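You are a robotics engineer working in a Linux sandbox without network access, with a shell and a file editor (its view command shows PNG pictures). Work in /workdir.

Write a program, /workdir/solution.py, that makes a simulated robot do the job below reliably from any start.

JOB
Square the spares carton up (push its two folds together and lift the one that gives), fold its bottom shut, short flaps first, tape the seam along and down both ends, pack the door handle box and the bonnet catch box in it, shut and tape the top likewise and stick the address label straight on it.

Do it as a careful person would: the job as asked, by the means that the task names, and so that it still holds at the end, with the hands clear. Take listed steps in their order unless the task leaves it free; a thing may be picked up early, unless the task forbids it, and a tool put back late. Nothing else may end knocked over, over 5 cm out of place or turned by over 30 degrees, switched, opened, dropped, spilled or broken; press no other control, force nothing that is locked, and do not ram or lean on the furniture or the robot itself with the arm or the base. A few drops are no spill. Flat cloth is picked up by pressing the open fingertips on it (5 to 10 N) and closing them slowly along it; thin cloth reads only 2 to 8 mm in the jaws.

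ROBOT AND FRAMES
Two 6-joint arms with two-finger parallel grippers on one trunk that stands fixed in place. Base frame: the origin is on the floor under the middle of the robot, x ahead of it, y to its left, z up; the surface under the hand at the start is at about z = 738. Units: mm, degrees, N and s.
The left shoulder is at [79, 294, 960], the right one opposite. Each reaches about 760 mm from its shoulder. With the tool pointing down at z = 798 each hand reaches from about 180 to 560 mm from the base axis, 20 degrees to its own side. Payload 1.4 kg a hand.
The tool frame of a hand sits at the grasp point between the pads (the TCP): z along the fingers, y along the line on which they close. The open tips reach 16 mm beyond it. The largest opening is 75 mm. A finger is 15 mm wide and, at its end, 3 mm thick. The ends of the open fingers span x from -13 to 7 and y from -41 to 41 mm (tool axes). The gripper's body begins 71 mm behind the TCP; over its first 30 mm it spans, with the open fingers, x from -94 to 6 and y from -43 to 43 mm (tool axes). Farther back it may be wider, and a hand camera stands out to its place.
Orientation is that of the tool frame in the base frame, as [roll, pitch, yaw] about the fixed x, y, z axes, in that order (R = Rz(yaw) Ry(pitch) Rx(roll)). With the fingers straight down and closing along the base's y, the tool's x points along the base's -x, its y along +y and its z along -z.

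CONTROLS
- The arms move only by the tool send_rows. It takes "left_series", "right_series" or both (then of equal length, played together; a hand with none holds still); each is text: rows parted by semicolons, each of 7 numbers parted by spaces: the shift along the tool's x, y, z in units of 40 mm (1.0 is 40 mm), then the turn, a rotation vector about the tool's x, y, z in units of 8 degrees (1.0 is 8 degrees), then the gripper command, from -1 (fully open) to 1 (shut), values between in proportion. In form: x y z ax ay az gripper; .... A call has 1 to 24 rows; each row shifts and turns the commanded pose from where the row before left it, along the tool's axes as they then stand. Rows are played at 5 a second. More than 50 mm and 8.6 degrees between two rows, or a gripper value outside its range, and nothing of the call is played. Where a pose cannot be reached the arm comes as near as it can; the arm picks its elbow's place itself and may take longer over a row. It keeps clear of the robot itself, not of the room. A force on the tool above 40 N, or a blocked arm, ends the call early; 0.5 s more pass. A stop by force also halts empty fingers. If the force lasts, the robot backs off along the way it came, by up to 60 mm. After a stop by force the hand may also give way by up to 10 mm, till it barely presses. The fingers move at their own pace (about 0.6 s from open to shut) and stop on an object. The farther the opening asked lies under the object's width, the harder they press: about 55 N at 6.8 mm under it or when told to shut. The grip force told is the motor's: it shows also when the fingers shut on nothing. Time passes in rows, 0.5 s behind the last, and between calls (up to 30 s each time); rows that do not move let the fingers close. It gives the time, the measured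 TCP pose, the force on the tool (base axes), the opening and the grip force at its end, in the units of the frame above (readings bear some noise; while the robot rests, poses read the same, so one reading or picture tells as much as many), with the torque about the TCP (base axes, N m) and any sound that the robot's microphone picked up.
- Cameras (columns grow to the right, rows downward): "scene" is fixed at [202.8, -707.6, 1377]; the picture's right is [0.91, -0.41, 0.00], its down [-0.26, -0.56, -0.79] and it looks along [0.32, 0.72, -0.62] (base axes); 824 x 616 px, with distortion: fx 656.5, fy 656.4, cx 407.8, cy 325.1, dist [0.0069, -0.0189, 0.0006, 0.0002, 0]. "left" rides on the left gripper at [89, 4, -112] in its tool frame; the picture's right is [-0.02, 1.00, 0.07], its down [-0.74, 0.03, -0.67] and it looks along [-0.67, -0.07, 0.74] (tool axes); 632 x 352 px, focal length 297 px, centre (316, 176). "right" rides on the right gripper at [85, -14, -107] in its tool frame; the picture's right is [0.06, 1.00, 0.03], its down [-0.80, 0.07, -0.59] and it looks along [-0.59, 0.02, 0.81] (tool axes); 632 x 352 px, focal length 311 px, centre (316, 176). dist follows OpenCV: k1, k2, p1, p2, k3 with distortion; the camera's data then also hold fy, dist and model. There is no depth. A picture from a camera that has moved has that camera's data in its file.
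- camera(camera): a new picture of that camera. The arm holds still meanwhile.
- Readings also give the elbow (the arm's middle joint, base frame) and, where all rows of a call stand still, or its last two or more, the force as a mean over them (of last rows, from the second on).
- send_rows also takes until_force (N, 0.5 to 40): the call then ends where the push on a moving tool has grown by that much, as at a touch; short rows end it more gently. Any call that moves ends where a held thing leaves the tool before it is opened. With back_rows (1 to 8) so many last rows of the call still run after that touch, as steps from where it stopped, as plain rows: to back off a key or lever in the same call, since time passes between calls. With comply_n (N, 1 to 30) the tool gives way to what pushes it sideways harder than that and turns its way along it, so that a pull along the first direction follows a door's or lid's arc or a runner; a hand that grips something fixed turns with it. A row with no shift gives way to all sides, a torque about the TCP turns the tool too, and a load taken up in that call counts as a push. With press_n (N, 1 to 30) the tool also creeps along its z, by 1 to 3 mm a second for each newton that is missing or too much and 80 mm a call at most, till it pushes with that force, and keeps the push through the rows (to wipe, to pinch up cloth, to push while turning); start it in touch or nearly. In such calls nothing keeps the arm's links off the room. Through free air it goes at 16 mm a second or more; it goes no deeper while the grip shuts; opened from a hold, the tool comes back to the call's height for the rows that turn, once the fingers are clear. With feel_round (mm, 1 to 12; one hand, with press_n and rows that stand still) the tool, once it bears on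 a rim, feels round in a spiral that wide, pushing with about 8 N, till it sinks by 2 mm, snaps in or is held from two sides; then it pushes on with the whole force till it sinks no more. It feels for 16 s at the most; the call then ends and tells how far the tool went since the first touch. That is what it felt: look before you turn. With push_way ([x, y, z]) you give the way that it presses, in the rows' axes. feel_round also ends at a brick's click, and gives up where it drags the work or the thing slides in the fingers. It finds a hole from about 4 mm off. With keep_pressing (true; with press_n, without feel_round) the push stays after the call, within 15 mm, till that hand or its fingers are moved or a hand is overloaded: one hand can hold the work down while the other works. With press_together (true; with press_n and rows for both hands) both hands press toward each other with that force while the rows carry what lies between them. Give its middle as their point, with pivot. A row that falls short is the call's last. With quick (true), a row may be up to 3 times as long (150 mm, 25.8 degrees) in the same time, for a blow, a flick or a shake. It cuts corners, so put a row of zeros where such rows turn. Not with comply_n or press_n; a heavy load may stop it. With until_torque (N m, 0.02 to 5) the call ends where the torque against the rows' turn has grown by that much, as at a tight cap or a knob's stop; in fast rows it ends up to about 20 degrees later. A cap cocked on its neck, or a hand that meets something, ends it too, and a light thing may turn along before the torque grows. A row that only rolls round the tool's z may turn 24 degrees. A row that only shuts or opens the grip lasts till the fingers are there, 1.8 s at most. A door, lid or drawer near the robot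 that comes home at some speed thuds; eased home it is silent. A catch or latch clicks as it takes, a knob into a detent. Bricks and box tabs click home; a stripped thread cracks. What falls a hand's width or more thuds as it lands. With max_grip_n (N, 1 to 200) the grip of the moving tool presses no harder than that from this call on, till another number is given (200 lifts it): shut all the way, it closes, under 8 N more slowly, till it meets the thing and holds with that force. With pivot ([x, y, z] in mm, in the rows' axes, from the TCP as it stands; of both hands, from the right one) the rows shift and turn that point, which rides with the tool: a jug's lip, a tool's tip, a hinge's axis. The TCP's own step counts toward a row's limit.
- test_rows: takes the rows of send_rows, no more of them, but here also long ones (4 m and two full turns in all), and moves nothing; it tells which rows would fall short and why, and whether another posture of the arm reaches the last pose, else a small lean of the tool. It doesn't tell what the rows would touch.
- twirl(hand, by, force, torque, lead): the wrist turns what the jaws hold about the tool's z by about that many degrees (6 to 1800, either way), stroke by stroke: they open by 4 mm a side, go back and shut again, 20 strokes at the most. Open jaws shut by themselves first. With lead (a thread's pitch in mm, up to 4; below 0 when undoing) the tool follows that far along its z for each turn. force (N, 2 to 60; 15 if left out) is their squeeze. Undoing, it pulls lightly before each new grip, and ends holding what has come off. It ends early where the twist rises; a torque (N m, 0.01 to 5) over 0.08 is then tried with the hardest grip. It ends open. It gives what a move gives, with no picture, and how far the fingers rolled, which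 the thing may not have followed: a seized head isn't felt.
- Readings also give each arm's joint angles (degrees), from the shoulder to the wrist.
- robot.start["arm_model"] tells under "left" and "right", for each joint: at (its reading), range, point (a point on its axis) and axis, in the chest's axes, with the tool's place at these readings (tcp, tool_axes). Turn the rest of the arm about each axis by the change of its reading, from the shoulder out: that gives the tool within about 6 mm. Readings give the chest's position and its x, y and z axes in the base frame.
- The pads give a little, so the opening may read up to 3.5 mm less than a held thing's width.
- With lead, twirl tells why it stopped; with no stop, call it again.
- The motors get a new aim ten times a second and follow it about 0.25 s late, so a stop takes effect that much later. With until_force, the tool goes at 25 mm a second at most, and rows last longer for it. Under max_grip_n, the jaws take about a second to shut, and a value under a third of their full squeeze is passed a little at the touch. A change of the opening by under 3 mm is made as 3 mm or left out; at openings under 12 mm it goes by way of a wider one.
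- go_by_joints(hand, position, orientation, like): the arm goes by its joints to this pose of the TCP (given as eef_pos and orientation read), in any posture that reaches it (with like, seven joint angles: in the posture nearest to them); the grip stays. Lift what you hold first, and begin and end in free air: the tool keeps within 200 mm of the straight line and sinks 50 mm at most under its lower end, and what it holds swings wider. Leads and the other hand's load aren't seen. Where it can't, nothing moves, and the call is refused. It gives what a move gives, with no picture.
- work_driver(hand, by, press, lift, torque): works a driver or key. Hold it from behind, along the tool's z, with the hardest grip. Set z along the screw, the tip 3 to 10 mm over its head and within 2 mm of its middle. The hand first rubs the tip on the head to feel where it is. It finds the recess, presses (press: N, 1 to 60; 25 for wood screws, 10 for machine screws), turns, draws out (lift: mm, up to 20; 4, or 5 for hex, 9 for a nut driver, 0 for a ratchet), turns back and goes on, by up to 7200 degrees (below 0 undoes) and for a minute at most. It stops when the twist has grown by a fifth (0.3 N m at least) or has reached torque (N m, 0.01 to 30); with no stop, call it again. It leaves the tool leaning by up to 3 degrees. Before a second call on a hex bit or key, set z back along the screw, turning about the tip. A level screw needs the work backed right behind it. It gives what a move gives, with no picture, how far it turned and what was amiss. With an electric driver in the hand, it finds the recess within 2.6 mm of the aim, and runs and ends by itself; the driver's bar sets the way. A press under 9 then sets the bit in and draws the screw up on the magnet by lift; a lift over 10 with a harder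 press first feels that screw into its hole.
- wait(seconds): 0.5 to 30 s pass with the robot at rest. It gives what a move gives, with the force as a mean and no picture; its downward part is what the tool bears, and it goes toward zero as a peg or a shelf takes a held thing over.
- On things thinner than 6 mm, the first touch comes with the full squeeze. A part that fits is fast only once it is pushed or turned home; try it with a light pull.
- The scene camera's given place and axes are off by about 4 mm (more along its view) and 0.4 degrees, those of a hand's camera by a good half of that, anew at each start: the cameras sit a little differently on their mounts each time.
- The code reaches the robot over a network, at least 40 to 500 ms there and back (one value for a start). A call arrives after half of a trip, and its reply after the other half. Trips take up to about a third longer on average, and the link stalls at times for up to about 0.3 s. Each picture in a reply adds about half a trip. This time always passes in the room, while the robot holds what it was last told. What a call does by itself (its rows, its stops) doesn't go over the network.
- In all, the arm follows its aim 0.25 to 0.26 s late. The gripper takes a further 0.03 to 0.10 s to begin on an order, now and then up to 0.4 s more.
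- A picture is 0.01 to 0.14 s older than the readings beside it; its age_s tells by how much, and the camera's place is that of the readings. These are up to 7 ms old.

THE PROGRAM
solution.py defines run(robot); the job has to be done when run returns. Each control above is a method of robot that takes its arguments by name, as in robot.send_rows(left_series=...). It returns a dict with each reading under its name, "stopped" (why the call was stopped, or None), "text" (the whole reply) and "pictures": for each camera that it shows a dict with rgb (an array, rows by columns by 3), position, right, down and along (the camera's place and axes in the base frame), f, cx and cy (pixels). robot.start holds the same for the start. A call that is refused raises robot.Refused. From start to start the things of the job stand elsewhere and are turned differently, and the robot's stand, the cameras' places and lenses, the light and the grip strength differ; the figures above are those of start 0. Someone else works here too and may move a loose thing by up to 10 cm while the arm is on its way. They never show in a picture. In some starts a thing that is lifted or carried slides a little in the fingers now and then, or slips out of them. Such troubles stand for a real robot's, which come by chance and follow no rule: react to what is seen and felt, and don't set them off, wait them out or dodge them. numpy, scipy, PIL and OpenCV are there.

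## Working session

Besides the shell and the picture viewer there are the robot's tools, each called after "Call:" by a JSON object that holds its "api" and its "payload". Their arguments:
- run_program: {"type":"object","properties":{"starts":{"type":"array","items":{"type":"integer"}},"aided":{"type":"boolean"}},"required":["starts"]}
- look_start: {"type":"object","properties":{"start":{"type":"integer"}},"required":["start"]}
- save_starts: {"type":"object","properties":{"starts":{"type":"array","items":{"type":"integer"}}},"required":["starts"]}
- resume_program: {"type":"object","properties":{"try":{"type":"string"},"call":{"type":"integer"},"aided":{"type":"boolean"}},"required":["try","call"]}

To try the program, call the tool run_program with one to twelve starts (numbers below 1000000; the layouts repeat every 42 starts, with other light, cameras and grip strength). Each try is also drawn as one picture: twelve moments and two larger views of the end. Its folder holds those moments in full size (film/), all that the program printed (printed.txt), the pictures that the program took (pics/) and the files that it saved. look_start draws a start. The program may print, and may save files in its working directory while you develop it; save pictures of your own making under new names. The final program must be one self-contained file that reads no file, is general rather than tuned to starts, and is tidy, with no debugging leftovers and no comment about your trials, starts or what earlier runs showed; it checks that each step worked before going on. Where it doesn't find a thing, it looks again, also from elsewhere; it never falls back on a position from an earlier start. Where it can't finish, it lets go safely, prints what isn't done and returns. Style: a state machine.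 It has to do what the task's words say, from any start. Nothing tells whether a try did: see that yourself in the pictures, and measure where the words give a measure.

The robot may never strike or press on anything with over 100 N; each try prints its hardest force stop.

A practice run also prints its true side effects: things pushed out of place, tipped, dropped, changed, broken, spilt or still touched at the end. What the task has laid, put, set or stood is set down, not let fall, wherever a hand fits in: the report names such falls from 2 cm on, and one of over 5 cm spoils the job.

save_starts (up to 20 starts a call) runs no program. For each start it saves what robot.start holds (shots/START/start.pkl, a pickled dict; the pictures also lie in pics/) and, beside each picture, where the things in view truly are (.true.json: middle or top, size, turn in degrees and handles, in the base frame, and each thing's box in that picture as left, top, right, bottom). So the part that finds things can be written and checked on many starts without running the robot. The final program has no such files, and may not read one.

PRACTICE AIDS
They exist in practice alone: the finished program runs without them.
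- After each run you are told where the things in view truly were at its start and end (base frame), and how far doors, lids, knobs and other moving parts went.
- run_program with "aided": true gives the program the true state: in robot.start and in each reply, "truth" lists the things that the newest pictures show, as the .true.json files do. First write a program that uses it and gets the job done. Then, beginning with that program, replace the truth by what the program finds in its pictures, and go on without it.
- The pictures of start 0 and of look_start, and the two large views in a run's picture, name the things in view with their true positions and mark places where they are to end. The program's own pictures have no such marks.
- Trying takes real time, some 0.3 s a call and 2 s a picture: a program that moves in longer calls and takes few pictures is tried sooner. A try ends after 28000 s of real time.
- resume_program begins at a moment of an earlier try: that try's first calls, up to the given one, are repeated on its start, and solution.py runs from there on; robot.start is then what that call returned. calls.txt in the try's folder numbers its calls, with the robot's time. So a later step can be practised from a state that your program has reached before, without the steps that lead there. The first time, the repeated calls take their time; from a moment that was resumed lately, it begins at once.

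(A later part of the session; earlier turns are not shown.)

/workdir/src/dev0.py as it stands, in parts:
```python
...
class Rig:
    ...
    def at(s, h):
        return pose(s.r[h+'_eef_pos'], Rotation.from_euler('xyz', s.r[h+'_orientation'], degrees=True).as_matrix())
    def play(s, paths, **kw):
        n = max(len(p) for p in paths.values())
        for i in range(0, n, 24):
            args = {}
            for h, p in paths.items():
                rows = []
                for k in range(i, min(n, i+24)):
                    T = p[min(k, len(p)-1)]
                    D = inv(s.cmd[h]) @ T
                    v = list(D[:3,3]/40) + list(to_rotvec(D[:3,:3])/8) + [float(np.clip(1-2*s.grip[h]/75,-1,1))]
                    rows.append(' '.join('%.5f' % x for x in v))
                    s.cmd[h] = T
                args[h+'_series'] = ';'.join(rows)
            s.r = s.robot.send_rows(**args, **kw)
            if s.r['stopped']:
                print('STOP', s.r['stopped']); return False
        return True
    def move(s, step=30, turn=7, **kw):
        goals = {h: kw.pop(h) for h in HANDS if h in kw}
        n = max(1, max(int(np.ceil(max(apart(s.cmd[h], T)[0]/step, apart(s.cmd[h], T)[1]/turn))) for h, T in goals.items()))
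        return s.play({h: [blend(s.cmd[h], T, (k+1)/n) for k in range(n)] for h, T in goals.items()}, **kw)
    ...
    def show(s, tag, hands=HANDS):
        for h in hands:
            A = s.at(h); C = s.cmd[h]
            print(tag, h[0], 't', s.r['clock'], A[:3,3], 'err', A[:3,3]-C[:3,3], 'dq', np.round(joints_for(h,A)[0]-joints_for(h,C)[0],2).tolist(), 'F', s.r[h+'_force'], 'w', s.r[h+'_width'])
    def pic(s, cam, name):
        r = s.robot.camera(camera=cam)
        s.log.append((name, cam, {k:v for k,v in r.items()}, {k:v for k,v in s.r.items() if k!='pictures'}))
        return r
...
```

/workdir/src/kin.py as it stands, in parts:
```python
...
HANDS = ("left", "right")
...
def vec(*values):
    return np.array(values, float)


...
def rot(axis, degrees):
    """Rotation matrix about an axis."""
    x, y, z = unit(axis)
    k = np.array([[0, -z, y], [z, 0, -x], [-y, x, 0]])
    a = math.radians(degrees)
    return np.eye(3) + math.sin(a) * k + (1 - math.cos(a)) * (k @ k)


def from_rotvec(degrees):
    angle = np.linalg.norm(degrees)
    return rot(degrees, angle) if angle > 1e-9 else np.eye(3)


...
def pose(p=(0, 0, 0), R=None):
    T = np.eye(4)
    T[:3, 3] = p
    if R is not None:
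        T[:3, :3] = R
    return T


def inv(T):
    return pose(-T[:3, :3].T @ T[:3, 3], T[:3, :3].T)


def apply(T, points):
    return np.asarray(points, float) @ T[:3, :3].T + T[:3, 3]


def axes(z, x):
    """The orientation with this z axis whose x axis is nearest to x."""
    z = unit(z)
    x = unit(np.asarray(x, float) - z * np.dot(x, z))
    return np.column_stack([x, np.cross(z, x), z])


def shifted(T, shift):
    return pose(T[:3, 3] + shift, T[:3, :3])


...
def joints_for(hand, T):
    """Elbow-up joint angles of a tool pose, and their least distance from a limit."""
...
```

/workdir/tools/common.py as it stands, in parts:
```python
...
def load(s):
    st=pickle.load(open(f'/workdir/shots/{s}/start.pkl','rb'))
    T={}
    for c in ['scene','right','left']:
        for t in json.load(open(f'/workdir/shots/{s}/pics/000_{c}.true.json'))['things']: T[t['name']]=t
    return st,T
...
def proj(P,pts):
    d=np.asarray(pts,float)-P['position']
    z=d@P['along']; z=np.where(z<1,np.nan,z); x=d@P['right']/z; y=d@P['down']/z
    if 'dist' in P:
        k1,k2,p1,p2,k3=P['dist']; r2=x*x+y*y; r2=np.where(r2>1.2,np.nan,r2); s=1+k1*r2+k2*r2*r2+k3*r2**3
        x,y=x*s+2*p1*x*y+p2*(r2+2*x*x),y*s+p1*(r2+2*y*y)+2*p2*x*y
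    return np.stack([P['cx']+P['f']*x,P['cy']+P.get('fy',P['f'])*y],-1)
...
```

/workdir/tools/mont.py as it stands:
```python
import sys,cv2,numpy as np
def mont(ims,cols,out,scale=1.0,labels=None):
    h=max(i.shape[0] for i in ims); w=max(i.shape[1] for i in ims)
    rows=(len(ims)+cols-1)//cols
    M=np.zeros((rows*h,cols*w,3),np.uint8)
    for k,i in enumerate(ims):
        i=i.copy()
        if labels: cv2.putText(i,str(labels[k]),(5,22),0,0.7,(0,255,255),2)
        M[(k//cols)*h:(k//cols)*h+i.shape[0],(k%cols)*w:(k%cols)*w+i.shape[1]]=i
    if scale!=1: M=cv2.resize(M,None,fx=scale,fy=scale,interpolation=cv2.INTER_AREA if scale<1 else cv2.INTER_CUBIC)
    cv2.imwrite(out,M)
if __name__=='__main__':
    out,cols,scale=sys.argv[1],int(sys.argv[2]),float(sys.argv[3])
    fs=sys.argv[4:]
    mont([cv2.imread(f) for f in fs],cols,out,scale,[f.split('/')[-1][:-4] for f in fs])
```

View /workdir/v/a.png

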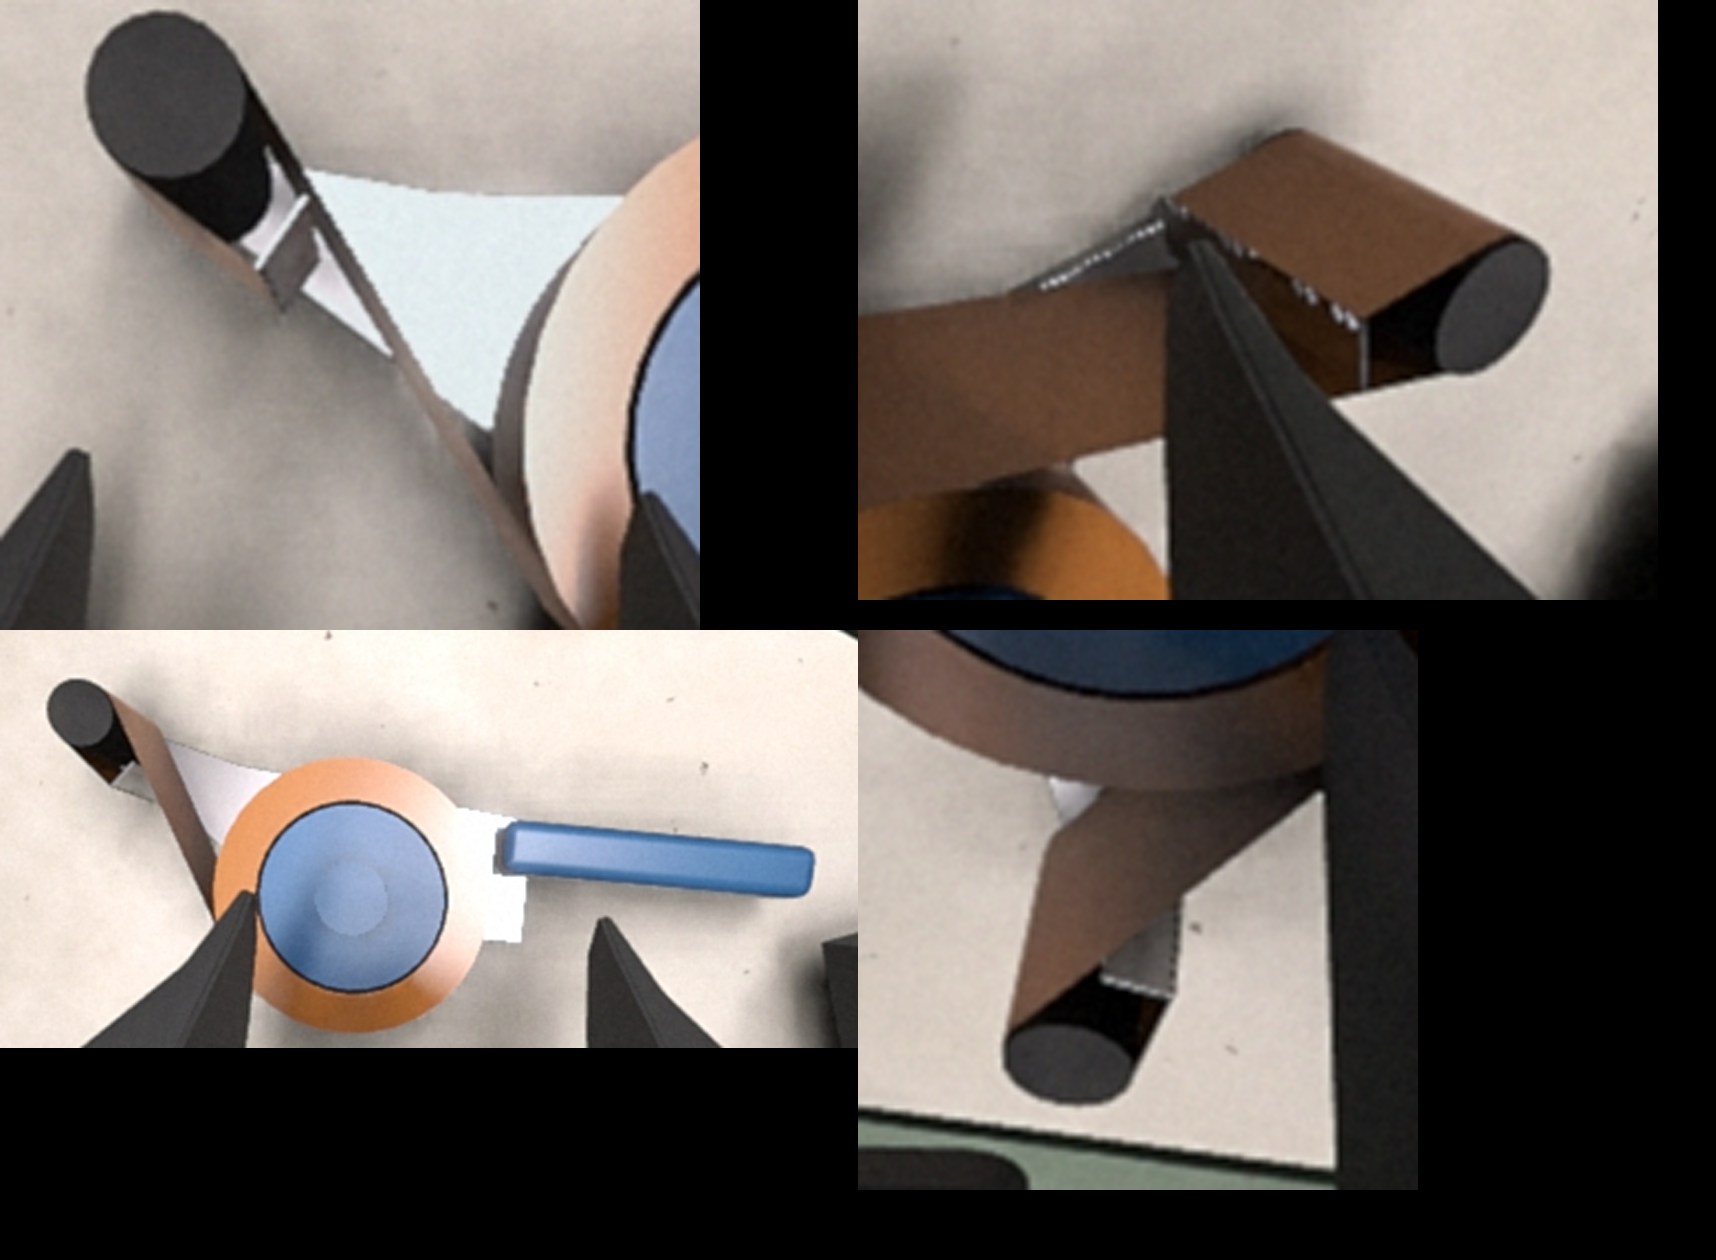

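View /workdir/v/b.png

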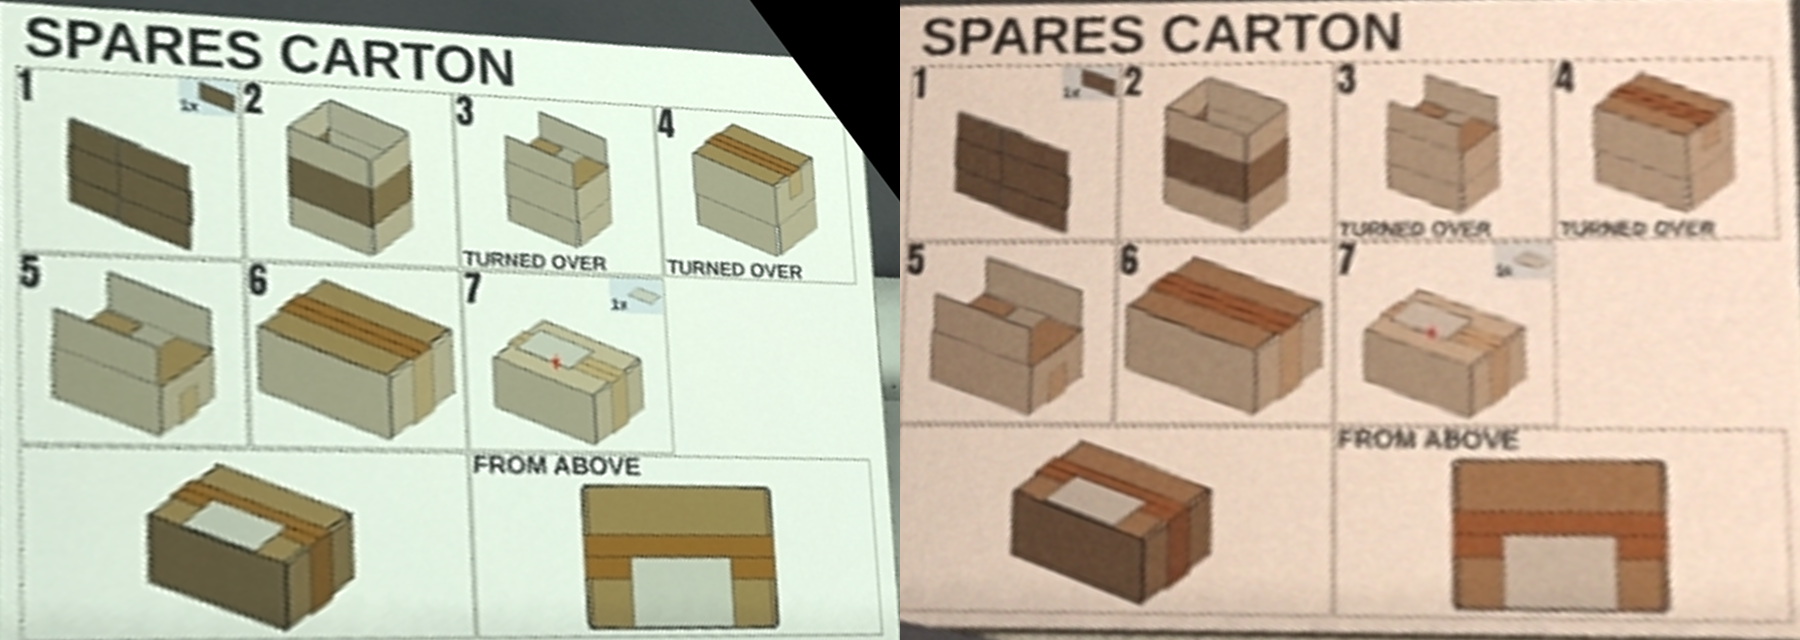

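```bash
cd /workdir && python3 - <<'E'
exec(open('tools/common.py').read())
from collections import defaultdict
A=defaultdict(list)
for s in range(42):
    st,T=load(s)
    if 'spares carton' not in T: continue
    c=T['spares carton']; F=inv(pose(c['centre'],rot(Z,c['yaw'])))
    A['zc'].append([c['centre'][2]-c['foot_top_z'][0],c['foot_top_z'][1]-c['foot_top_z'][0]])
    for n,t in T.items():
        if n.startswith('spares carton '):
            for k in ('centre','pivot','top'):
                if k in t: A[n[14:]+' '+k].append(apply(F,t[k]))
for k in sorted(A): print(k,np.mean(A[k],0),len(A[k]))
ims=[]
for s,cam in [(5,'scene'),(15,'right'),(26,'right'),(21,'scene')]:
    st,T=load(s); c=T['spares carton']; F=pose(c['centre'],rot(Z,c['yaw']))
    us=np.arange(-140,290,0.5); ws=np.arange(160,-160,-0.5)
    W,U=np.meshgrid(ws,us,indexing='ij'); G=apply(F,np.stack([U,W,0*U+10],-1))
    P=st['pictures'][cam]; uv=np.nan_to_num(proj(P,G),nan=-9).astype(np.float32)
    im=cv2.remap(P['rgb'][:,:,::-1].copy(),uv[...,0],uv[...,1],cv2.INTER_CUBIC)
    for u in (-105,45,255):
        for w in (-125,-50,50,125): cv2.circle(im,(int((u+140)*2),int((160-w)*2)),2,(0,0,255),-1)
    ims.append(im)
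mont(ims,2,'v/a.png')
E
```

```text
back bottom flap centre [149.6 -89.    9.2] 37
back bottom flap pivot [149.8 -50.9   9.2] 37
back top flap centre [150.   88.6   9.2] 35
back top flap pivot [149.8  50.4   9.2] 35
back wall centre [149.8  -0.2   9.2] 37
back wall pivot [254.9  -0.4   7.3] 37
front bottom flap centre [ -0.2 -88.9   0. ] 37
front bottom flap pivot [ -0.1 -50.7   0. ] 37
front top flap centre [ 0.1 88.9  0. ] 37
front top flap pivot [-0.  50.6  0. ] 37
inside top [ -0.1 -44.6  76.7] 37
left bottom flap centre [-30.3 -85.    6.5] 37
left bottom flap pivot [-30.3 -46.7   6.5] 37
left top flap centre [-30.   85.    6.5] 35
left top flap pivot [-30.   46.7   6.5] 35
left wall centre [-30.1   0.1   6.5] 37
left wall pivot [44.8  0.   7.4] 37
right bottom flap centre [180.  -85.1   2.6] 29
right bottom flap pivot [179.9 -46.9   2.6] 29
right top flap centre [180.1  84.6   2.6] 14
right top flap pivot [180.1  46.3   2.6] 14
right wall centre [180.1  -0.2   2.5] 24
right wall pivot [104.9  -0.2   1.6] 24
zc [1.7 3.4] 37
```

View /workdir/v/a.png

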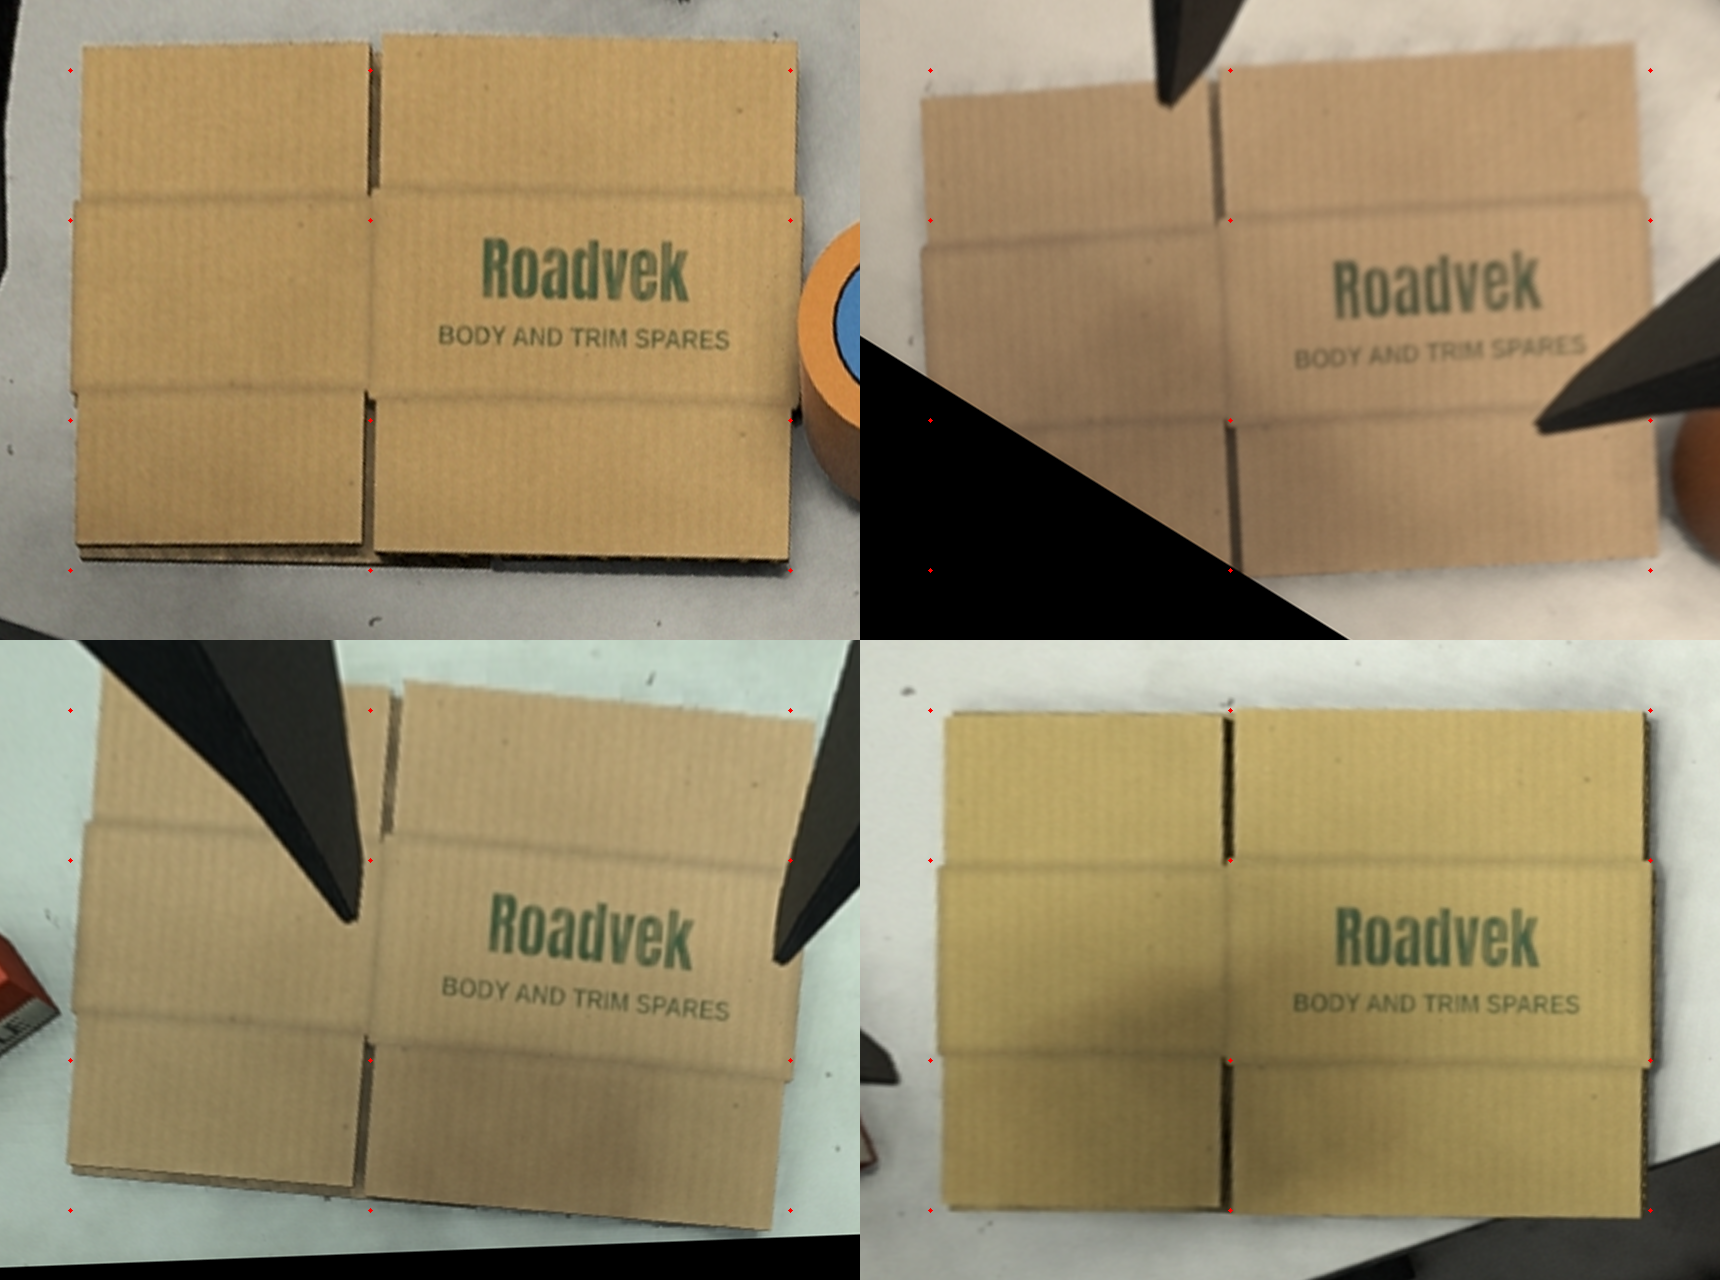

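```bash
cd /workdir && python3 - <<'E'
s=open('src/dev0.py').read()
s=s.replace("""                print('STOP', s.r['stopped']); return False""","""                print('STOP', s.r['stopped'])
                for h in paths: s.cmd[h]=s.at(h)
                return False""")
s=s.replace("""                    D = inv(s.cmd[h]) @ T
""","""                    assert joints_for(h,T)[1]>-1, (h,T[:3,3],joints_for(h,T))
                    D = inv(s.cmd[h]) @ T
""")
s+='''    def truth(s, cam='scene', name=''):
        r = s.pic(cam, name) if cam else s.r
        s.T = {t['name'].replace('spares carton ','').replace('spares ',''): t for t in r['truth']}
        return s.T
    def state(s, tag, cam='scene'):
        T = s.truth(cam, tag)
        c = T.get('carton', {})
        print(tag, 'carton', c.get('centre'), c.get('yaw'), c.get('tilt'), ' '.join('%s=%.0f' % (''.join(w[0] for w in n.split()), t['now']) for n, t in sorted(T.items()) if 'now' in t))
'''
open('src/dev0.py','w').write(s)
E
cat > exp/e3.py <<'E'

def run(robot):
    g = Rig(robot)
    T=g.truth(None); c=T['carton']; zt=738
    F=pose(c['centre'][:2]+[zt],rot(Z,c['yaw'])); u=F[:3,0]; w=F[:3,1]
    def tip(p,R): return pose(p-R@vec(0,0,16),R)
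    RL=axes(-Z+u*1.0, -w)
    RR=axes(-Z-u*0.6, -w)
    g.grip={'left':0,'right':0}
    L=apply(F,vec(-125,0,0)); R=apply(F,vec(275,0,0))
    g.move(left=tip(L+Z*120,RL),right=tip(R+Z*120,RR)); g.show('a')
    g.move(left=tip(L+Z*25,RL),right=tip(R+Z*25,RR)); g.show('b'); g.state('b')
    g.move(left=tip(L-Z*25,RL),until_force=5,step=4); g.show('c',['left']); print(g.r['text'][-700:])
    g.move(right=tip(R-Z*25,RR),until_force=5,step=4); g.show('d')
    zl=g.at('left')[2,3]-tip(L,RL)[2,3]; zr=g.at('right')[2,3]-tip(R,RR)[2,3]
    print(zl,zr)
    L+=Z*zl; R+=Z*zr
    g.move(left=tip(L,RL),right=tip(R,RR)); g.show('e')
    for d in (10,18,22,26):
        g.move(left=tip(L+u*d,RL),right=tip(R-u*d,RR),step=4); g.show('push%d'%d); g.state('',None)
    g.state('pushed')
    for a in (10,20,30,45,60,75,90,105,120):
        p=apply(F,vec(105+146*np.cos(np.radians(a)),0,zr+146*np.sin(np.radians(a))-min(a,60)/3))
        g.move(right=tip(p,RR),step=5); g.show('arc%d'%a); g.state('','scene' if a%30==0 else None)
    g.move(right=shifted(g.cmd['right'],u*150),step=8); g.state('rel')
    robot.wait(seconds=5); g.state('rel')
E
cat src/kin.py src/dev0.py exp/e3.py > solution.py
```

```text
(no output)
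```

Call:
{"api": "run_program", "payload": {"starts": [0], "aided": true}}

```text
start 0: the program crashed; ended at 0 s after 0 calls; force stops 0; side effects: none; picture: runs/007_start0/film.png
truly, at the start (base frame, mm): spares carton middle [431.0, -83.0, 740.0], turned -82.0 degrees; door handle box middle [443.0, 151.0, 756.0], turned 150.0 degrees; spares carton inside top [387.0, -89.0, 817.0], turned -82.0 degrees; bonnet catch box middle [332.0, 216.0, 757.0], turned -171.0 degrees; address label middle [599.0, 128.0, 813.0], turned -85.0 degrees; spares carton left bottom flap middle [343.0, -64.0, 746.0], turned to 0.0 degrees (shut 90.0, open 0.0); spares carton front bottom flap middle [343.0, -95.0, 740.0], turned to 0.0 degrees (shut 90.0, open 0.0); spares carton left wall middle [427.0, -53.0, 746.0], turned to 2.0 degrees (shut 90.0, open 0.0); spares carton back bottom flap middle [363.0, -243.0, 749.0], turned to 0.0 degrees (shut 90.0, open 0.0); spares carton back wall middle [452.0, -231.0, 749.0], turned to 178.0 degrees (shut 90.0, open 0.0); spares carton left top flap middle [511.0, -41.0, 746.0], turned to 0.0 degrees (shut 90.0, open 0.0); spares carton right bottom flap middle [371.0, -272.0, 742.0], turned to -0.0 degrees (shut 90.0, open 0.0); spares carton front top flap middle [519.0, -70.0, 740.0], turned to 0.0 degrees (shut 90.0, open 0.0); spares carton right wall middle [456.0, -261.0, 742.0], turned to 2.0 degrees (shut 90.0, open 0.0); spares carton back top flap middle [540.0, -219.0, 749.0], turned to 0.0 degrees (shut 90.0, open 0.0); spares carton right top flap middle [540.0, -249.0, 742.0], turned to -0.0 degrees (shut 90.0, open 0.0)
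truly, at the end (base frame, mm): spares carton middle [431.0, -83.0, 740.0], turned -82.0 degrees; door handle box middle [443.0, 151.0, 756.0], turned 150.0 degrees; spares carton inside top [387.0, -89.0, 817.0], turned -82.0 degrees; bonnet catch box middle [332.0, 216.0, 757.0], turned -171.0 degrees; address label middle [599.0, 128.0, 813.0], turned -85.0 degrees; spares carton left bottom flap middle [343.0, -64.0, 746.0], turned to 0.0 degrees (shut 90.0, open 0.0); spares carton front bottom flap middle [343.0, -95.0, 740.0], turned to 0.0 degrees (shut 90.0, open 0.0); spares carton left wall middle [427.0, -53.0, 746.0], turned to 2.0 degrees (shut 90.0, open 0.0); spares carton back bottom flap middle [363.0, -243.0, 749.0], turned to 0.0 degrees (shut 90.0, open 0.0); spares carton back wall middle [452.0, -231.0, 749.0], turned to 178.0 degrees (shut 90.0, open 0.0); spares carton left top flap middle [511.0, -41.0, 746.0], turned to 0.0 degrees (shut 90.0, open 0.0); spares carton right bottom flap middle [371.0, -272.0, 742.0], turned to -0.0 degrees (shut 90.0, open 0.0); spares carton front top flap middle [519.0, -70.0, 740.0], turned to 0.0 degrees (shut 90.0, open 0.0); spares carton right wall middle [456.0, -261.0, 742.0], turned to 2.0 degrees (shut 90.0, open 0.0); spares carton back top flap middle [540.0, -219.0, 749.0], turned to 0.0 degrees (shut 90.0, open 0.0); spares carton right top flap middle [540.0, -249.0, 742.0], turned to -0.0 degrees (shut 90.0, open 0.0)
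truly, parts that move: spares carton left bottom flap turns from 90 (shut) to 0 (open) degrees: 0 at the start, 0 to 0 on the way, 0 at the end; spares carton front bottom flap turns from 90 (shut) to 0 (open) degrees: 0 at the start, 0 to 0 on the way, 0 at the end; spares carton left wall turns from 90 (shut) to 0 (open) degrees: 2 at the start, 2 to 2 on the way, 2 at the end; spares carton back bottom flap turns from 90 (shut) to 0 (open) degrees: 0 at the start, 0 to 0 on the way, 0 at the end; spares carton back wall turns from 90 (shut) to 0 (open) degrees: 178 at the start, 178 to 178 on the way, 178 at the end; spares carton left top flap turns from 90 (shut) to 0 (open) degrees: 0 at the start, 0 to 0 on the way, 0 at the end; spares carton right bottom flap turns from 90 (shut) to 0 (open) degrees: -0 at the start, -0 to -0 on the way, -0 at the end; spares carton front top flap turns from 90 (shut) to 0 (open) degrees: 0 at the start, 0 to 0 on the way, 0 at the end
Traceback (most recent call last):
  File "solution.py", line 202, in run
    g.move(left=tip(L+Z*120,RL),right=tip(R+Z*120,RR)); g.show('a')
    ~~~~~~^^^^^^^^^^^^^^^^^^^^^^^^^^^^^^^^^^^^^^^^^^^^
  File "solution.py", line 161, in move
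    return s.play({h: [blend(s.cmd[h], T, (k+1)/n) for k in range(n)] for h, T in goals.items()}, **kw)
           ~~~~~~^^^^^^^^^^^^^^^^^^^^^^^^^^^^^^^^^^^^^^^^^^^^^^^^^^^^^^^^^^^^^^^^^^^^^^^^^^^^^^^^^^^^^^
  File "solution.py", line 146, in play
    assert joints_for(h,T)[1]>-1, (h,T[:3,3],joints_for(h,T))
           ^^^^^^^^^^^^^^^^^^^^^
AssertionError: ('right', array([ 470.4, -363.5,  871.7]), (array([-17. ,  62. ,  41.4,  90.9,  27.8, -28.5]), np.float64(-2.8908007212158964)))
```

```bash
cd /workdir && cat > tools/dry.py <<'E'
"""Kinematic dry run: python3 tools/dry.py START | path/to/last.pkl"""
exec(open('/workdir/tools/common.py').read())
import runpy,io,contextlib
class Mock:
    class Refused(Exception): pass
    def __init__(s,a):
        if a.isdigit():
            st,T=load(int(a)); st['truth']=list(T.values())
        else: st=pickle.load(open(a,'rb'))
        s.start=st; s.r=dict(st); s.n=0
        s.T={h:pose(st[h+'_eef_pos'],Rotation.from_euler('xyz',st[h+'_orientation'],degrees=True).as_matrix()) for h in HANDS}
    def rep(s):
        s.n+=1; s.r=dict(s.r); s.r['stopped']=None
        for h in HANDS:
            s.r[h+'_eef_pos']=s.T[h][:3,3].tolist(); s.r[h+'_orientation']=Rotation.from_matrix(s.T[h][:3,:3]).as_euler('xyz',degrees=True).tolist()
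        return s.r
    def send_rows(s,**kw):
        for h in HANDS:
            if h+'_series' in kw:
                for row in kw[h+'_series'].split(';'):
                    v=np.array(row.split(),float); k=3 if kw.get('quick') else 1
                    assert np.linalg.norm(v[:3])*40<50*k and np.linalg.norm(v[3:6])*8<8.6*k,v
                    s.T[h]=s.T[h]@pose(v[:3]*40,from_rotvec(v[3:6]*8)); s.r[h+'_width']=(1-v[6])*37.5
        return s.rep()
    def go_by_joints(s,hand,position,orientation,like=None):
        s.T[hand]=pose(position,Rotation.from_euler('xyz',orientation,degrees=True).as_matrix()); return s.rep()
    def wait(s,**k): return s.rep()
    def camera(s,**k): return s.rep()
m=Mock(sys.argv[1]); os.chdir('/tmp')
out=io.StringIO()
try:
    with contextlib.redirect_stdout(out): runpy.run_path('/workdir/solution.py')['run'](m)
    print('dry ok',m.n,'calls')
except BaseException as e:
    import traceback; print(out.getvalue()[-400:]); print(''.join(traceback.format_exc().splitlines(True)[-12:]))
E
sed -i 's/RR=axes(-Z-u\*0.6, -w)/RR=axes(-Z-u*0.6+w*0.3, -w)/' exp/e3.py
echo "    g.end()" >> exp/e3.py
cat >> src/dev0.py <<'E'
    def end(s):
        r=dict(s.robot.wait(seconds=0.5)); r['pictures']={}
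        pickle.dump(r, open('last.pkl','wb'))
E
cat > b.sh <<'E'
cat src/kin.py src/dev0.py exp/$1.py > solution.py; python3 tools/dry.py $2; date
E
sh b.sh e3 0
```

```text
dry ok 29 calls
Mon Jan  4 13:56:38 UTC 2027
```

Call:
{"api": "run_program", "payload": {"starts": [0], "aided": true}}

```text
start 0: the program ran to its end; ended at 57 s after 29 calls; force stops 0; side effects: the hand isn't clear of parcel; picture: runs/008_start0/film.png
truly, at the start (base frame, mm): spares carton middle [431.0, -83.0, 740.0], turned -82.0 degrees; door handle box middle [443.0, 151.0, 756.0], turned 150.0 degrees; spares carton inside top [387.0, -89.0, 817.0], turned -82.0 degrees; bonnet catch box middle [332.0, 216.0, 757.0], turned -171.0 degrees; address label middle [599.0, 128.0, 813.0], turned -85.0 degrees; spares carton left bottom flap middle [343.0, -64.0, 746.0], turned to 0.0 degrees (shut 90.0, open 0.0); spares carton front bottom flap middle [343.0, -95.0, 740.0], turned to 0.0 degrees (shut 90.0, open 0.0); spares carton left wall middle [427.0, -53.0, 746.0], turned to 2.0 degrees (shut 90.0, open 0.0); spares carton back bottom flap middle [363.0, -243.0, 749.0], turned to 0.0 degrees (shut 90.0, open 0.0); spares carton back wall middle [452.0, -231.0, 749.0], turned to 178.0 degrees (shut 90.0, open 0.0); spares carton left top flap middle [511.0, -41.0, 746.0], turned to 0.0 degrees (shut 90.0, open 0.0); spares carton right bottom flap middle [371.0, -272.0, 742.0], turned to -0.0 degrees (shut 90.0, open 0.0); spares carton front top flap middle [519.0, -70.0, 740.0], turned to 0.0 degrees (shut 90.0, open 0.0); spares carton right wall middle [456.0, -261.0, 742.0], turned to 2.0 degrees (shut 90.0, open 0.0); spares carton back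 top flap middle [540.0, -219.0, 749.0], turned to 0.0 degrees (shut 90.0, open 0.0); spares carton right top flap middle [540.0, -249.0, 742.0], turned to -0.0 degrees (shut 90.0, open 0.0)
truly, at the end (base frame, mm): spares carton middle [431.0, -81.0, 740.0], turned -82.0 degrees; door handle box middle [443.0, 151.0, 756.0], turned 150.0 degrees; spares carton inside top [386.0, -86.0, 817.0], turned -82.0 degrees; bonnet catch box middle [332.0, 216.0, 757.0], turned -171.0 degrees; address label middle [599.0, 128.0, 813.0], turned -85.0 degrees; spares carton left wall middle [427.0, -51.0, 746.0], turned to 2.0 degrees (shut 90.0, open 0.0); spares carton right wall middle [455.0, -259.0, 742.0], turned to 2.0 degrees (shut 90.0, open 0.0); spares carton back wall middle [450.0, -229.0, 749.0], turned to 178.0 degrees (shut 90.0, open 0.0); spares carton left top flap middle [511.0, -39.0, 746.0], turned to 0.0 degrees (shut 90.0, open 0.0); spares carton left bottom flap middle [342.0, -62.0, 746.0], turned to 0.0 degrees (shut 90.0, open 0.0); spares carton right bottom flap middle [370.0, -270.0, 742.0], turned to -0.0 degrees (shut 90.0, open 0.0); spares carton back bottom flap middle [362.0, -241.0, 749.0], turned to 0.0 degrees (shut 90.0, open 0.0); spares carton front top flap middle [519.0, -69.0, 740.0], turned to 0.0 degrees (shut 90.0, open 0.0); spares carton right top flap middle [539.0, -248.0, 742.0], turned to -0.0 degrees (shut 90.0, open 0.0); spares carton back top flap middle [539.0, -217.0, 749.0], turned to 0.0 degrees (shut 90.0, open 0.0); spares carton front bottom flap middle [343.0, -92.0, 740.0], turned to 0.0 degrees (shut 90.0, open 0.0)
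truly, parts that move: spares carton left bottom flap turns from 90 (shut) to 0 (open) degrees: 0 at the start, 0 to 0 on the way, 0 at the end; spares carton front bottom flap turns from 90 (shut) to 0 (open) degrees: 0 at the start, 0 to 0 on the way, 0 at the end; spares carton left wall turns from 90 (shut) to 0 (open) degrees: 2 at the start, 2 to 2 on the way, 2 at the end; spares carton back bottom flap turns from 90 (shut) to 0 (open) degrees: 0 at the start, 0 to 0 on the way, 0 at the end; spares carton back wall turns from 90 (shut) to 0 (open) degrees: 178 at the start, 178 to 178 on the way, 178 at the end; spares carton left top flap turns from 90 (shut) to 0 (open) degrees: 0 at the start, 0 to 0 on the way, 0 at the end; spares carton right bottom flap turns from 90 (shut) to 0 (open) degrees: -0 at the start, -0 to -0 on the way, -0 at the end; spares carton front top flap turns from 90 (shut) to 0 (open) degrees: 0 at the start, 0 to 0 on the way, 0 at the end
-1.9 -4.5] dq [-0.0, 0.45, 0.09, -0.43, -0.67, -0.27] F [0.6, -0.9, 0.2] w 0.0
 carton [431.0, -81.0, 740.0] -82.0 0 bbf=0 btf=0 bw=178 fbf=0 ftf=0 lbf=0 ltf=0 lw=2 rbf=-0 rw=2
arc45 l t 28.0 [415.8  26.5 772.6] err [0.2 0.3 1.3] dq [0.07, -0.12, -0.16, 0.39, -0.2, 0.4] F [0.3, -0.8, 0.7] w 0.0
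arc45 r t 28.0 [ 456.8 -298.4  838.2] err [-0.3 -0.7 -3.6] dq [0.07, 0.29, 0.24, -0.46, -0.45, -0.24] F [0.9, 0.4, -0.6] w 0.0
 carton [431.0, -81.0, 740.0] -82.0 0 bbf=0 btf=0 bw=178 fbf=0 ftf=0 lbf=0 ltf=0 lw=2 rbf=-0 rw=2
arc60 l t 30.7 [415.8  26.5 772.6] err [0.2 0.3 1.3] dq [0.07, -0.12, -0.16, 0.39, -0.2, 0.4] F [0.4, 1.3, 0.4] w 0.0
arc60 r t 30.7 [ 452.  -266.7  855.5] err [-0.9  1.  -4.5] dq [0.17, 0.34, 0.53, -0.71, -0.09, -0.07] F [2.5, -0.5, -0.5] w 0.0
 carton [431.0, -81.0, 740.0] -82.0 0 bbf=0 btf=0 bw=178 fbf=0 ftf=0 lbf=0 ltf=0 lw=2 rbf=-0 rtf=-0 rw=2
arc75 l t 34.0 [415.8  26.4 772.6] err [0.2 0.2 1.3] dq [0.05, -0.12, -0.17, 0.39, -0.19, 0.38] F [-1.2, 0.8, -0.2] w 0.0
arc75 r t 34.0 [ 447.5 -232.5  870.4] err [-0.5  0.3 -4.2] dq [0.09, 0.54, 0.14, -0.3, -0.05, -0.29] F [-0.9, 0.2, 0.4] w 0.0
 carton [431.0, -81.0, 740.0] -82.0 0 bbf=0 btf=0 bw=178 fbf=0 ftf=0 lbf=0 ltf=0 lw=2 rbf=-0 rtf=-0 rw=2
arc90 l t 36.7 [415.8  26.4 772.6] err [0.2 0.2 1.3] dq [0.05, -0.12, -0.17, 0.39, -0.19, 0.38] F [-0.3, 0.7, 0.3] w 0.0
arc90 r t 36.7 [ 441.3 -194.1  875. ] err [-1.5  1.3 -4.6] dq [0.24, 0.38, 0.5, -0.59, -0.05, -0.12] F [0.4, -0.3, 0.0] w 0.0
 carton [431.0, -81.0, 740.0] -82.0 0 bbf=0 btf=0 bw=178 fbf=0 ftf=0 lbf=0 ltf=0 lw=2 rbf=-0 rtf=-0 rw=2
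arc105 l t 40.0 [415.8  26.4 772.6] err [0.2 0.2 1.3] dq [0.05, -0.12, -0.17, 0.39, -0.19, 0.38] F [0.4, 0.3, 0.6] w 0.0
arc105 r t 40.0 [ 436.8 -157.9  870.2] err [-0.7  0.1 -4.4] dq [0.09, 0.54, 0.18, -0.32, -0.08, -0.29] F [0.3, 0.3, -0.5] w 0.0
 carton [431.0, -81.0, 740.0] -82.0 0 bbf=0 btf=0 bw=178 fbf=0 ftf=0 lbf=0 ltf=0 lw=2 rbf=-0 rtf=-0 rw=2
arc120 l t 42.6 [415.8  26.5 772.6] err [0.2 0.3 1.3] dq [0.07, -0.12, -0.16, 0.39, -0.2, 0.4] F [-0.8, 0.0, 0.3] w 0.0
arc120 r t 42.6 [ 432.9 -122.5  859.4] err [ 0.3  0.6 -0.6] dq [0.13, 0.01, 0.12, -0.35, -0.08, -0.26] F [-0.8, 0.2, 1.5] w 0.0
 carton [431.0, -81.0, 740.0] -82.0 0 bbf=0 btf=0 bw=178 fbf=0 ftf=0 lbf=0 ltf=0 lw=2 rbf=-0 rtf=-0 rw=2
rel carton [431.0, -81.0, 740.0] -82.0 0 bbf=0 btf=0 bw=178 fbf=0 ftf=0 lbf=0 ltf=0 lw=2 rbf=-0 rtf=-0 rw=2
rel carton [431.0, -81.0, 740.0] -82.0 0 bbf=0 btf=0 bw=178 fbf=0 ftf=0 lbf=0 ltf=0 lw=2 rbf=-0 rtf=-0 rw=2
```

```bash
cd /workdir; head -48 runs/008_start0/printed.txt | cut -c1-170 | grep -v -E '^(right_|left_|chest|left j|right j)'; python3 - <<'E'
exec(open('tools/common.py').read())
fs=sorted(glob.glob('runs/008_start0/pics/*scene.png'))
mont([cv2.imread(f)[130:600,150:650] for f in fs[1:4]],3,'v/a.png')
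E
```

```text
a l t 3.0 [414.   51.7 872.2] err [ 2.  -0.3  2.9] dq [-0.02, -0.24, -0.43, 0.28, 0.21, 0.1] F [0.6, 0.5, 0.6] w 0.0
a r t 3.0 [ 465.2 -361.7  872.8] err [-1.2  2.1  1.5] dq [0.34, -0.58, 0.53, -0.11, -0.42, 0.46] F [-0.7, 1.0, 0.5] w 0.0
b l t 4.9 [414.   51.6 776.2] err [ 2.  -0.4  1.9] dq [-0.02, -0.16, -0.4, 0.39, 0.21, -0.05] F [-0.5, -0.6, 0.2] w 0.0
b r t 4.9 [ 467.1 -363.7  778.7] err [0.7 0.1 2.4] dq [0.07, -0.37, 0.02, 0.09, -0.11, 0.09] F [-0.3, -0.5, 0.2] w 0.0
b carton [431.0, -83.0, 740.0] -82.0 0 bbf=0 btf=0 bw=178 fbf=0 ftf=0 lbf=0 ltf=0 lw=2 rbf=-0 rw=2
STOP stopped in row 5 (left hand): the force on the tool changed by as much as was asked; the commanded pose now lies on the row's line, as far along as the tool got
c l t 7.5 [413.1  50.3 771.2] err [0. 0. 0.] dq [0.0, 0.0, 0.0, 0.0, 0.0, 0.0] F [0.2, 1.1, -0.4] w 0.0
ft_joint angles: [18.4, 44.8, 0.0, 108.5, 2.3, 50.3, 35.0]
stopped in row 5 (left hand): the force on the tool changed by as much as was asked; the commanded pose now lies on the row's line, as far along as the tool got
STOP stopped in row 11 (right hand): the force on the tool changed by as much as was asked; the commanded pose now lies on the row's line, as far along as the tool got
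d l t 10.8 [413.2  50.4 771.3] err [0.1 0.1 0.1] dq [0.03, 0.04, -0.11, 0.17, -0.05, 0.01] F [-0.3, 0.7, -0.6] w 0.0
d r t 10.8 [ 467.5 -363.6  753.6] err [0. 0. 0.] dq [0.0, 0.0, 0.0, 0.0, 0.0, 0.0] F [-0.6, -1.0, 2.5] w 0.0
21.986291501015216 2.3127232234015764
e l t 12.0 [412.5  51.1 771.2] err [ 0.5 -0.9 -0.1] dq [-0.08, 0.16, -0.25, 0.03, -0.09, 0.12] F [-0.6, 0.6, -0.4] w 0.0
e r t 12.0 [ 467.5 -363.1  753.8] err [1.1 0.7 0.2] dq [0.04, 0.09, -0.16, -0.05, 0.26, 0.06] F [0.7, -0.3, 0.0] w 0.0
push10 l t 13.7 [413.6  43.2 772.1] err [0.2 1.1 0.8] dq [0.15, -0.12, -0.08, 0.38, -0.11, 0.43] F [-0.4, 1.1, -0.6] w 0.0
push10 r t 13.7 [ 467.8 -359.2  753.4] err [ 2.8 -5.3 -0.2] dq [-0.46, 0.29, -0.75, 0.04, -0.25, -0.47] F [0.3, -1.1, 1.7] w 0.0
 carton [431.0, -83.0, 740.0] -82.0 0 bbf=0 btf=0 bw=178 fbf=0 ftf=0 lbf=0 ltf=0 lw=2 rbf=-0 rw=2
push18 l t 15.4 [414.4  35.  772.8] err [-0.1  0.8  1.5] dq [0.1, -0.23, -0.09, 0.54, -0.13, 0.49] F [-0.8, 0.9, 0.9] w 0.0
push18 r t 15.4 [ 466.5 -351.2  753.5] err [ 2.6 -5.3 -0.1] dq [-0.37, 0.09, -0.51, -0.13, -0.54, -0.41] F [0.5, -1.3, 0.5] w 0.0
 carton [431.0, -83.0, 740.0] -82.0 0 bbf=0 btf=0 bw=178 fbf=0 ftf=0 lbf=0 ltf=0 lw=2 rbf=-0 rw=2
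push22 l t 16.8 [414.6  31.8 773.3] err [-0.5  1.6  2. ] dq [0.18, -0.4, 0.08, 0.59, -0.17, 0.58] F [0.2, -0.1, -0.3] w 0.0
push22 r t 16.8 [ 465.9 -347.5  753.3] err [ 2.5 -5.5 -0.3] dq [-0.35, -0.01, -0.33, -0.33, -0.7, -0.47] F [-0.8, 0.2, 1.6] w 0.0
 carton [431.0, -83.0, 740.0] -82.0 0 bbf=0 btf=0 bw=178 fbf=0 ftf=0 lbf=0 ltf=0 lw=2 rbf=-0 rw=2
push26 l t 18.2 [415.7  26.4 772.5] err [0.1 0.2 1.2] dq [0.02, -0.13, -0.19, 0.48, -0.1, 0.4] F [-0.8, -0.6, 0.1] w 0.0
push26 r t 18.2 [ 465.6 -344.8  753.5] err [ 2.8 -6.8 -0.1] dq [-0.51, 0.09, -0.58, -0.1, -0.73, -0.42] F [0.6, -1.2, 0.5] w 0.0
 carton [431.0, -83.0, 740.0] -82.0 0 bbf=0 btf=0 bw=178 fbf=0 ftf=0 lbf=0 ltf=0 lw=2 rbf=-0 rw=2
pushed carton [431.0, -83.0, 740.0] -82.0 0 bbf=0 btf=0 bw=178 fbf=0 ftf=0 lbf=0 ltf=0 lw=2 rbf=-0 rw=2
arc10 l t 20.8 [415.8  26.5 772.6] err [0.2 0.3 1.3] dq [0.07, -0.12, -0.16, 0.39, -0.2, 0.4] F [-0.4, -0.2, 0.0] w 0.0
arc10 r t 20.8 [ 461.1 -339.7  770.4] err [-1.7 -1.9 -5.2] dq [-0.02, 0.57, 0.05, -0.25, -0.76, -0.28] F [-0.2, 0.1, -0.2] w 0.0
 carton [431.0, -81.0, 740.0] -82.0 0 bbf=0 btf=0 bw=178 fbf=0 ftf=0 lbf=0 ltf=0 lw=2 rbf=-0 rw=2
arc20 l t 22.8 [415.8  26.4 772.6] err [0.2 0.2 1.3] dq [0.05, -0.12, -0.17, 0.39, -0.19, 0.38] F [-0.6, -0.7, 0.0] w 0.0
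arc20 r t 22.8 [ 460.5 -332.6  792.2] err [-1.4 -1.3 -4.7] dq [0.06, 0.49, 0.07, -0.22, -0.76, -0.19] F [-0.3, -0.2, -0.2] w 0.0
 carton [431.0, -81.0, 740.0] -82.0 0 bbf=0 btf=0 bw=178 fbf=0 ftf=0 lbf=0 ltf=0 lw=2 rbf=-0 rw=2
arc30 l t 24.8 [415.7  26.4 772.6] err [0.1 0.2 1.3] dq [0.05, -0.13, -0.14, 0.37, -0.19, 0.38] F [-0.2, 0.5, -0.7] w 0.0
arc30 r t 24.8 [ 460.  -322.5  812.1] err [-0.4 -1.9 -4.5] dq [-0.0, 0.45, 0.09, -0.43, -0.67, -0.27] F [0.6, -0.9, 0.2] w 0.0
```

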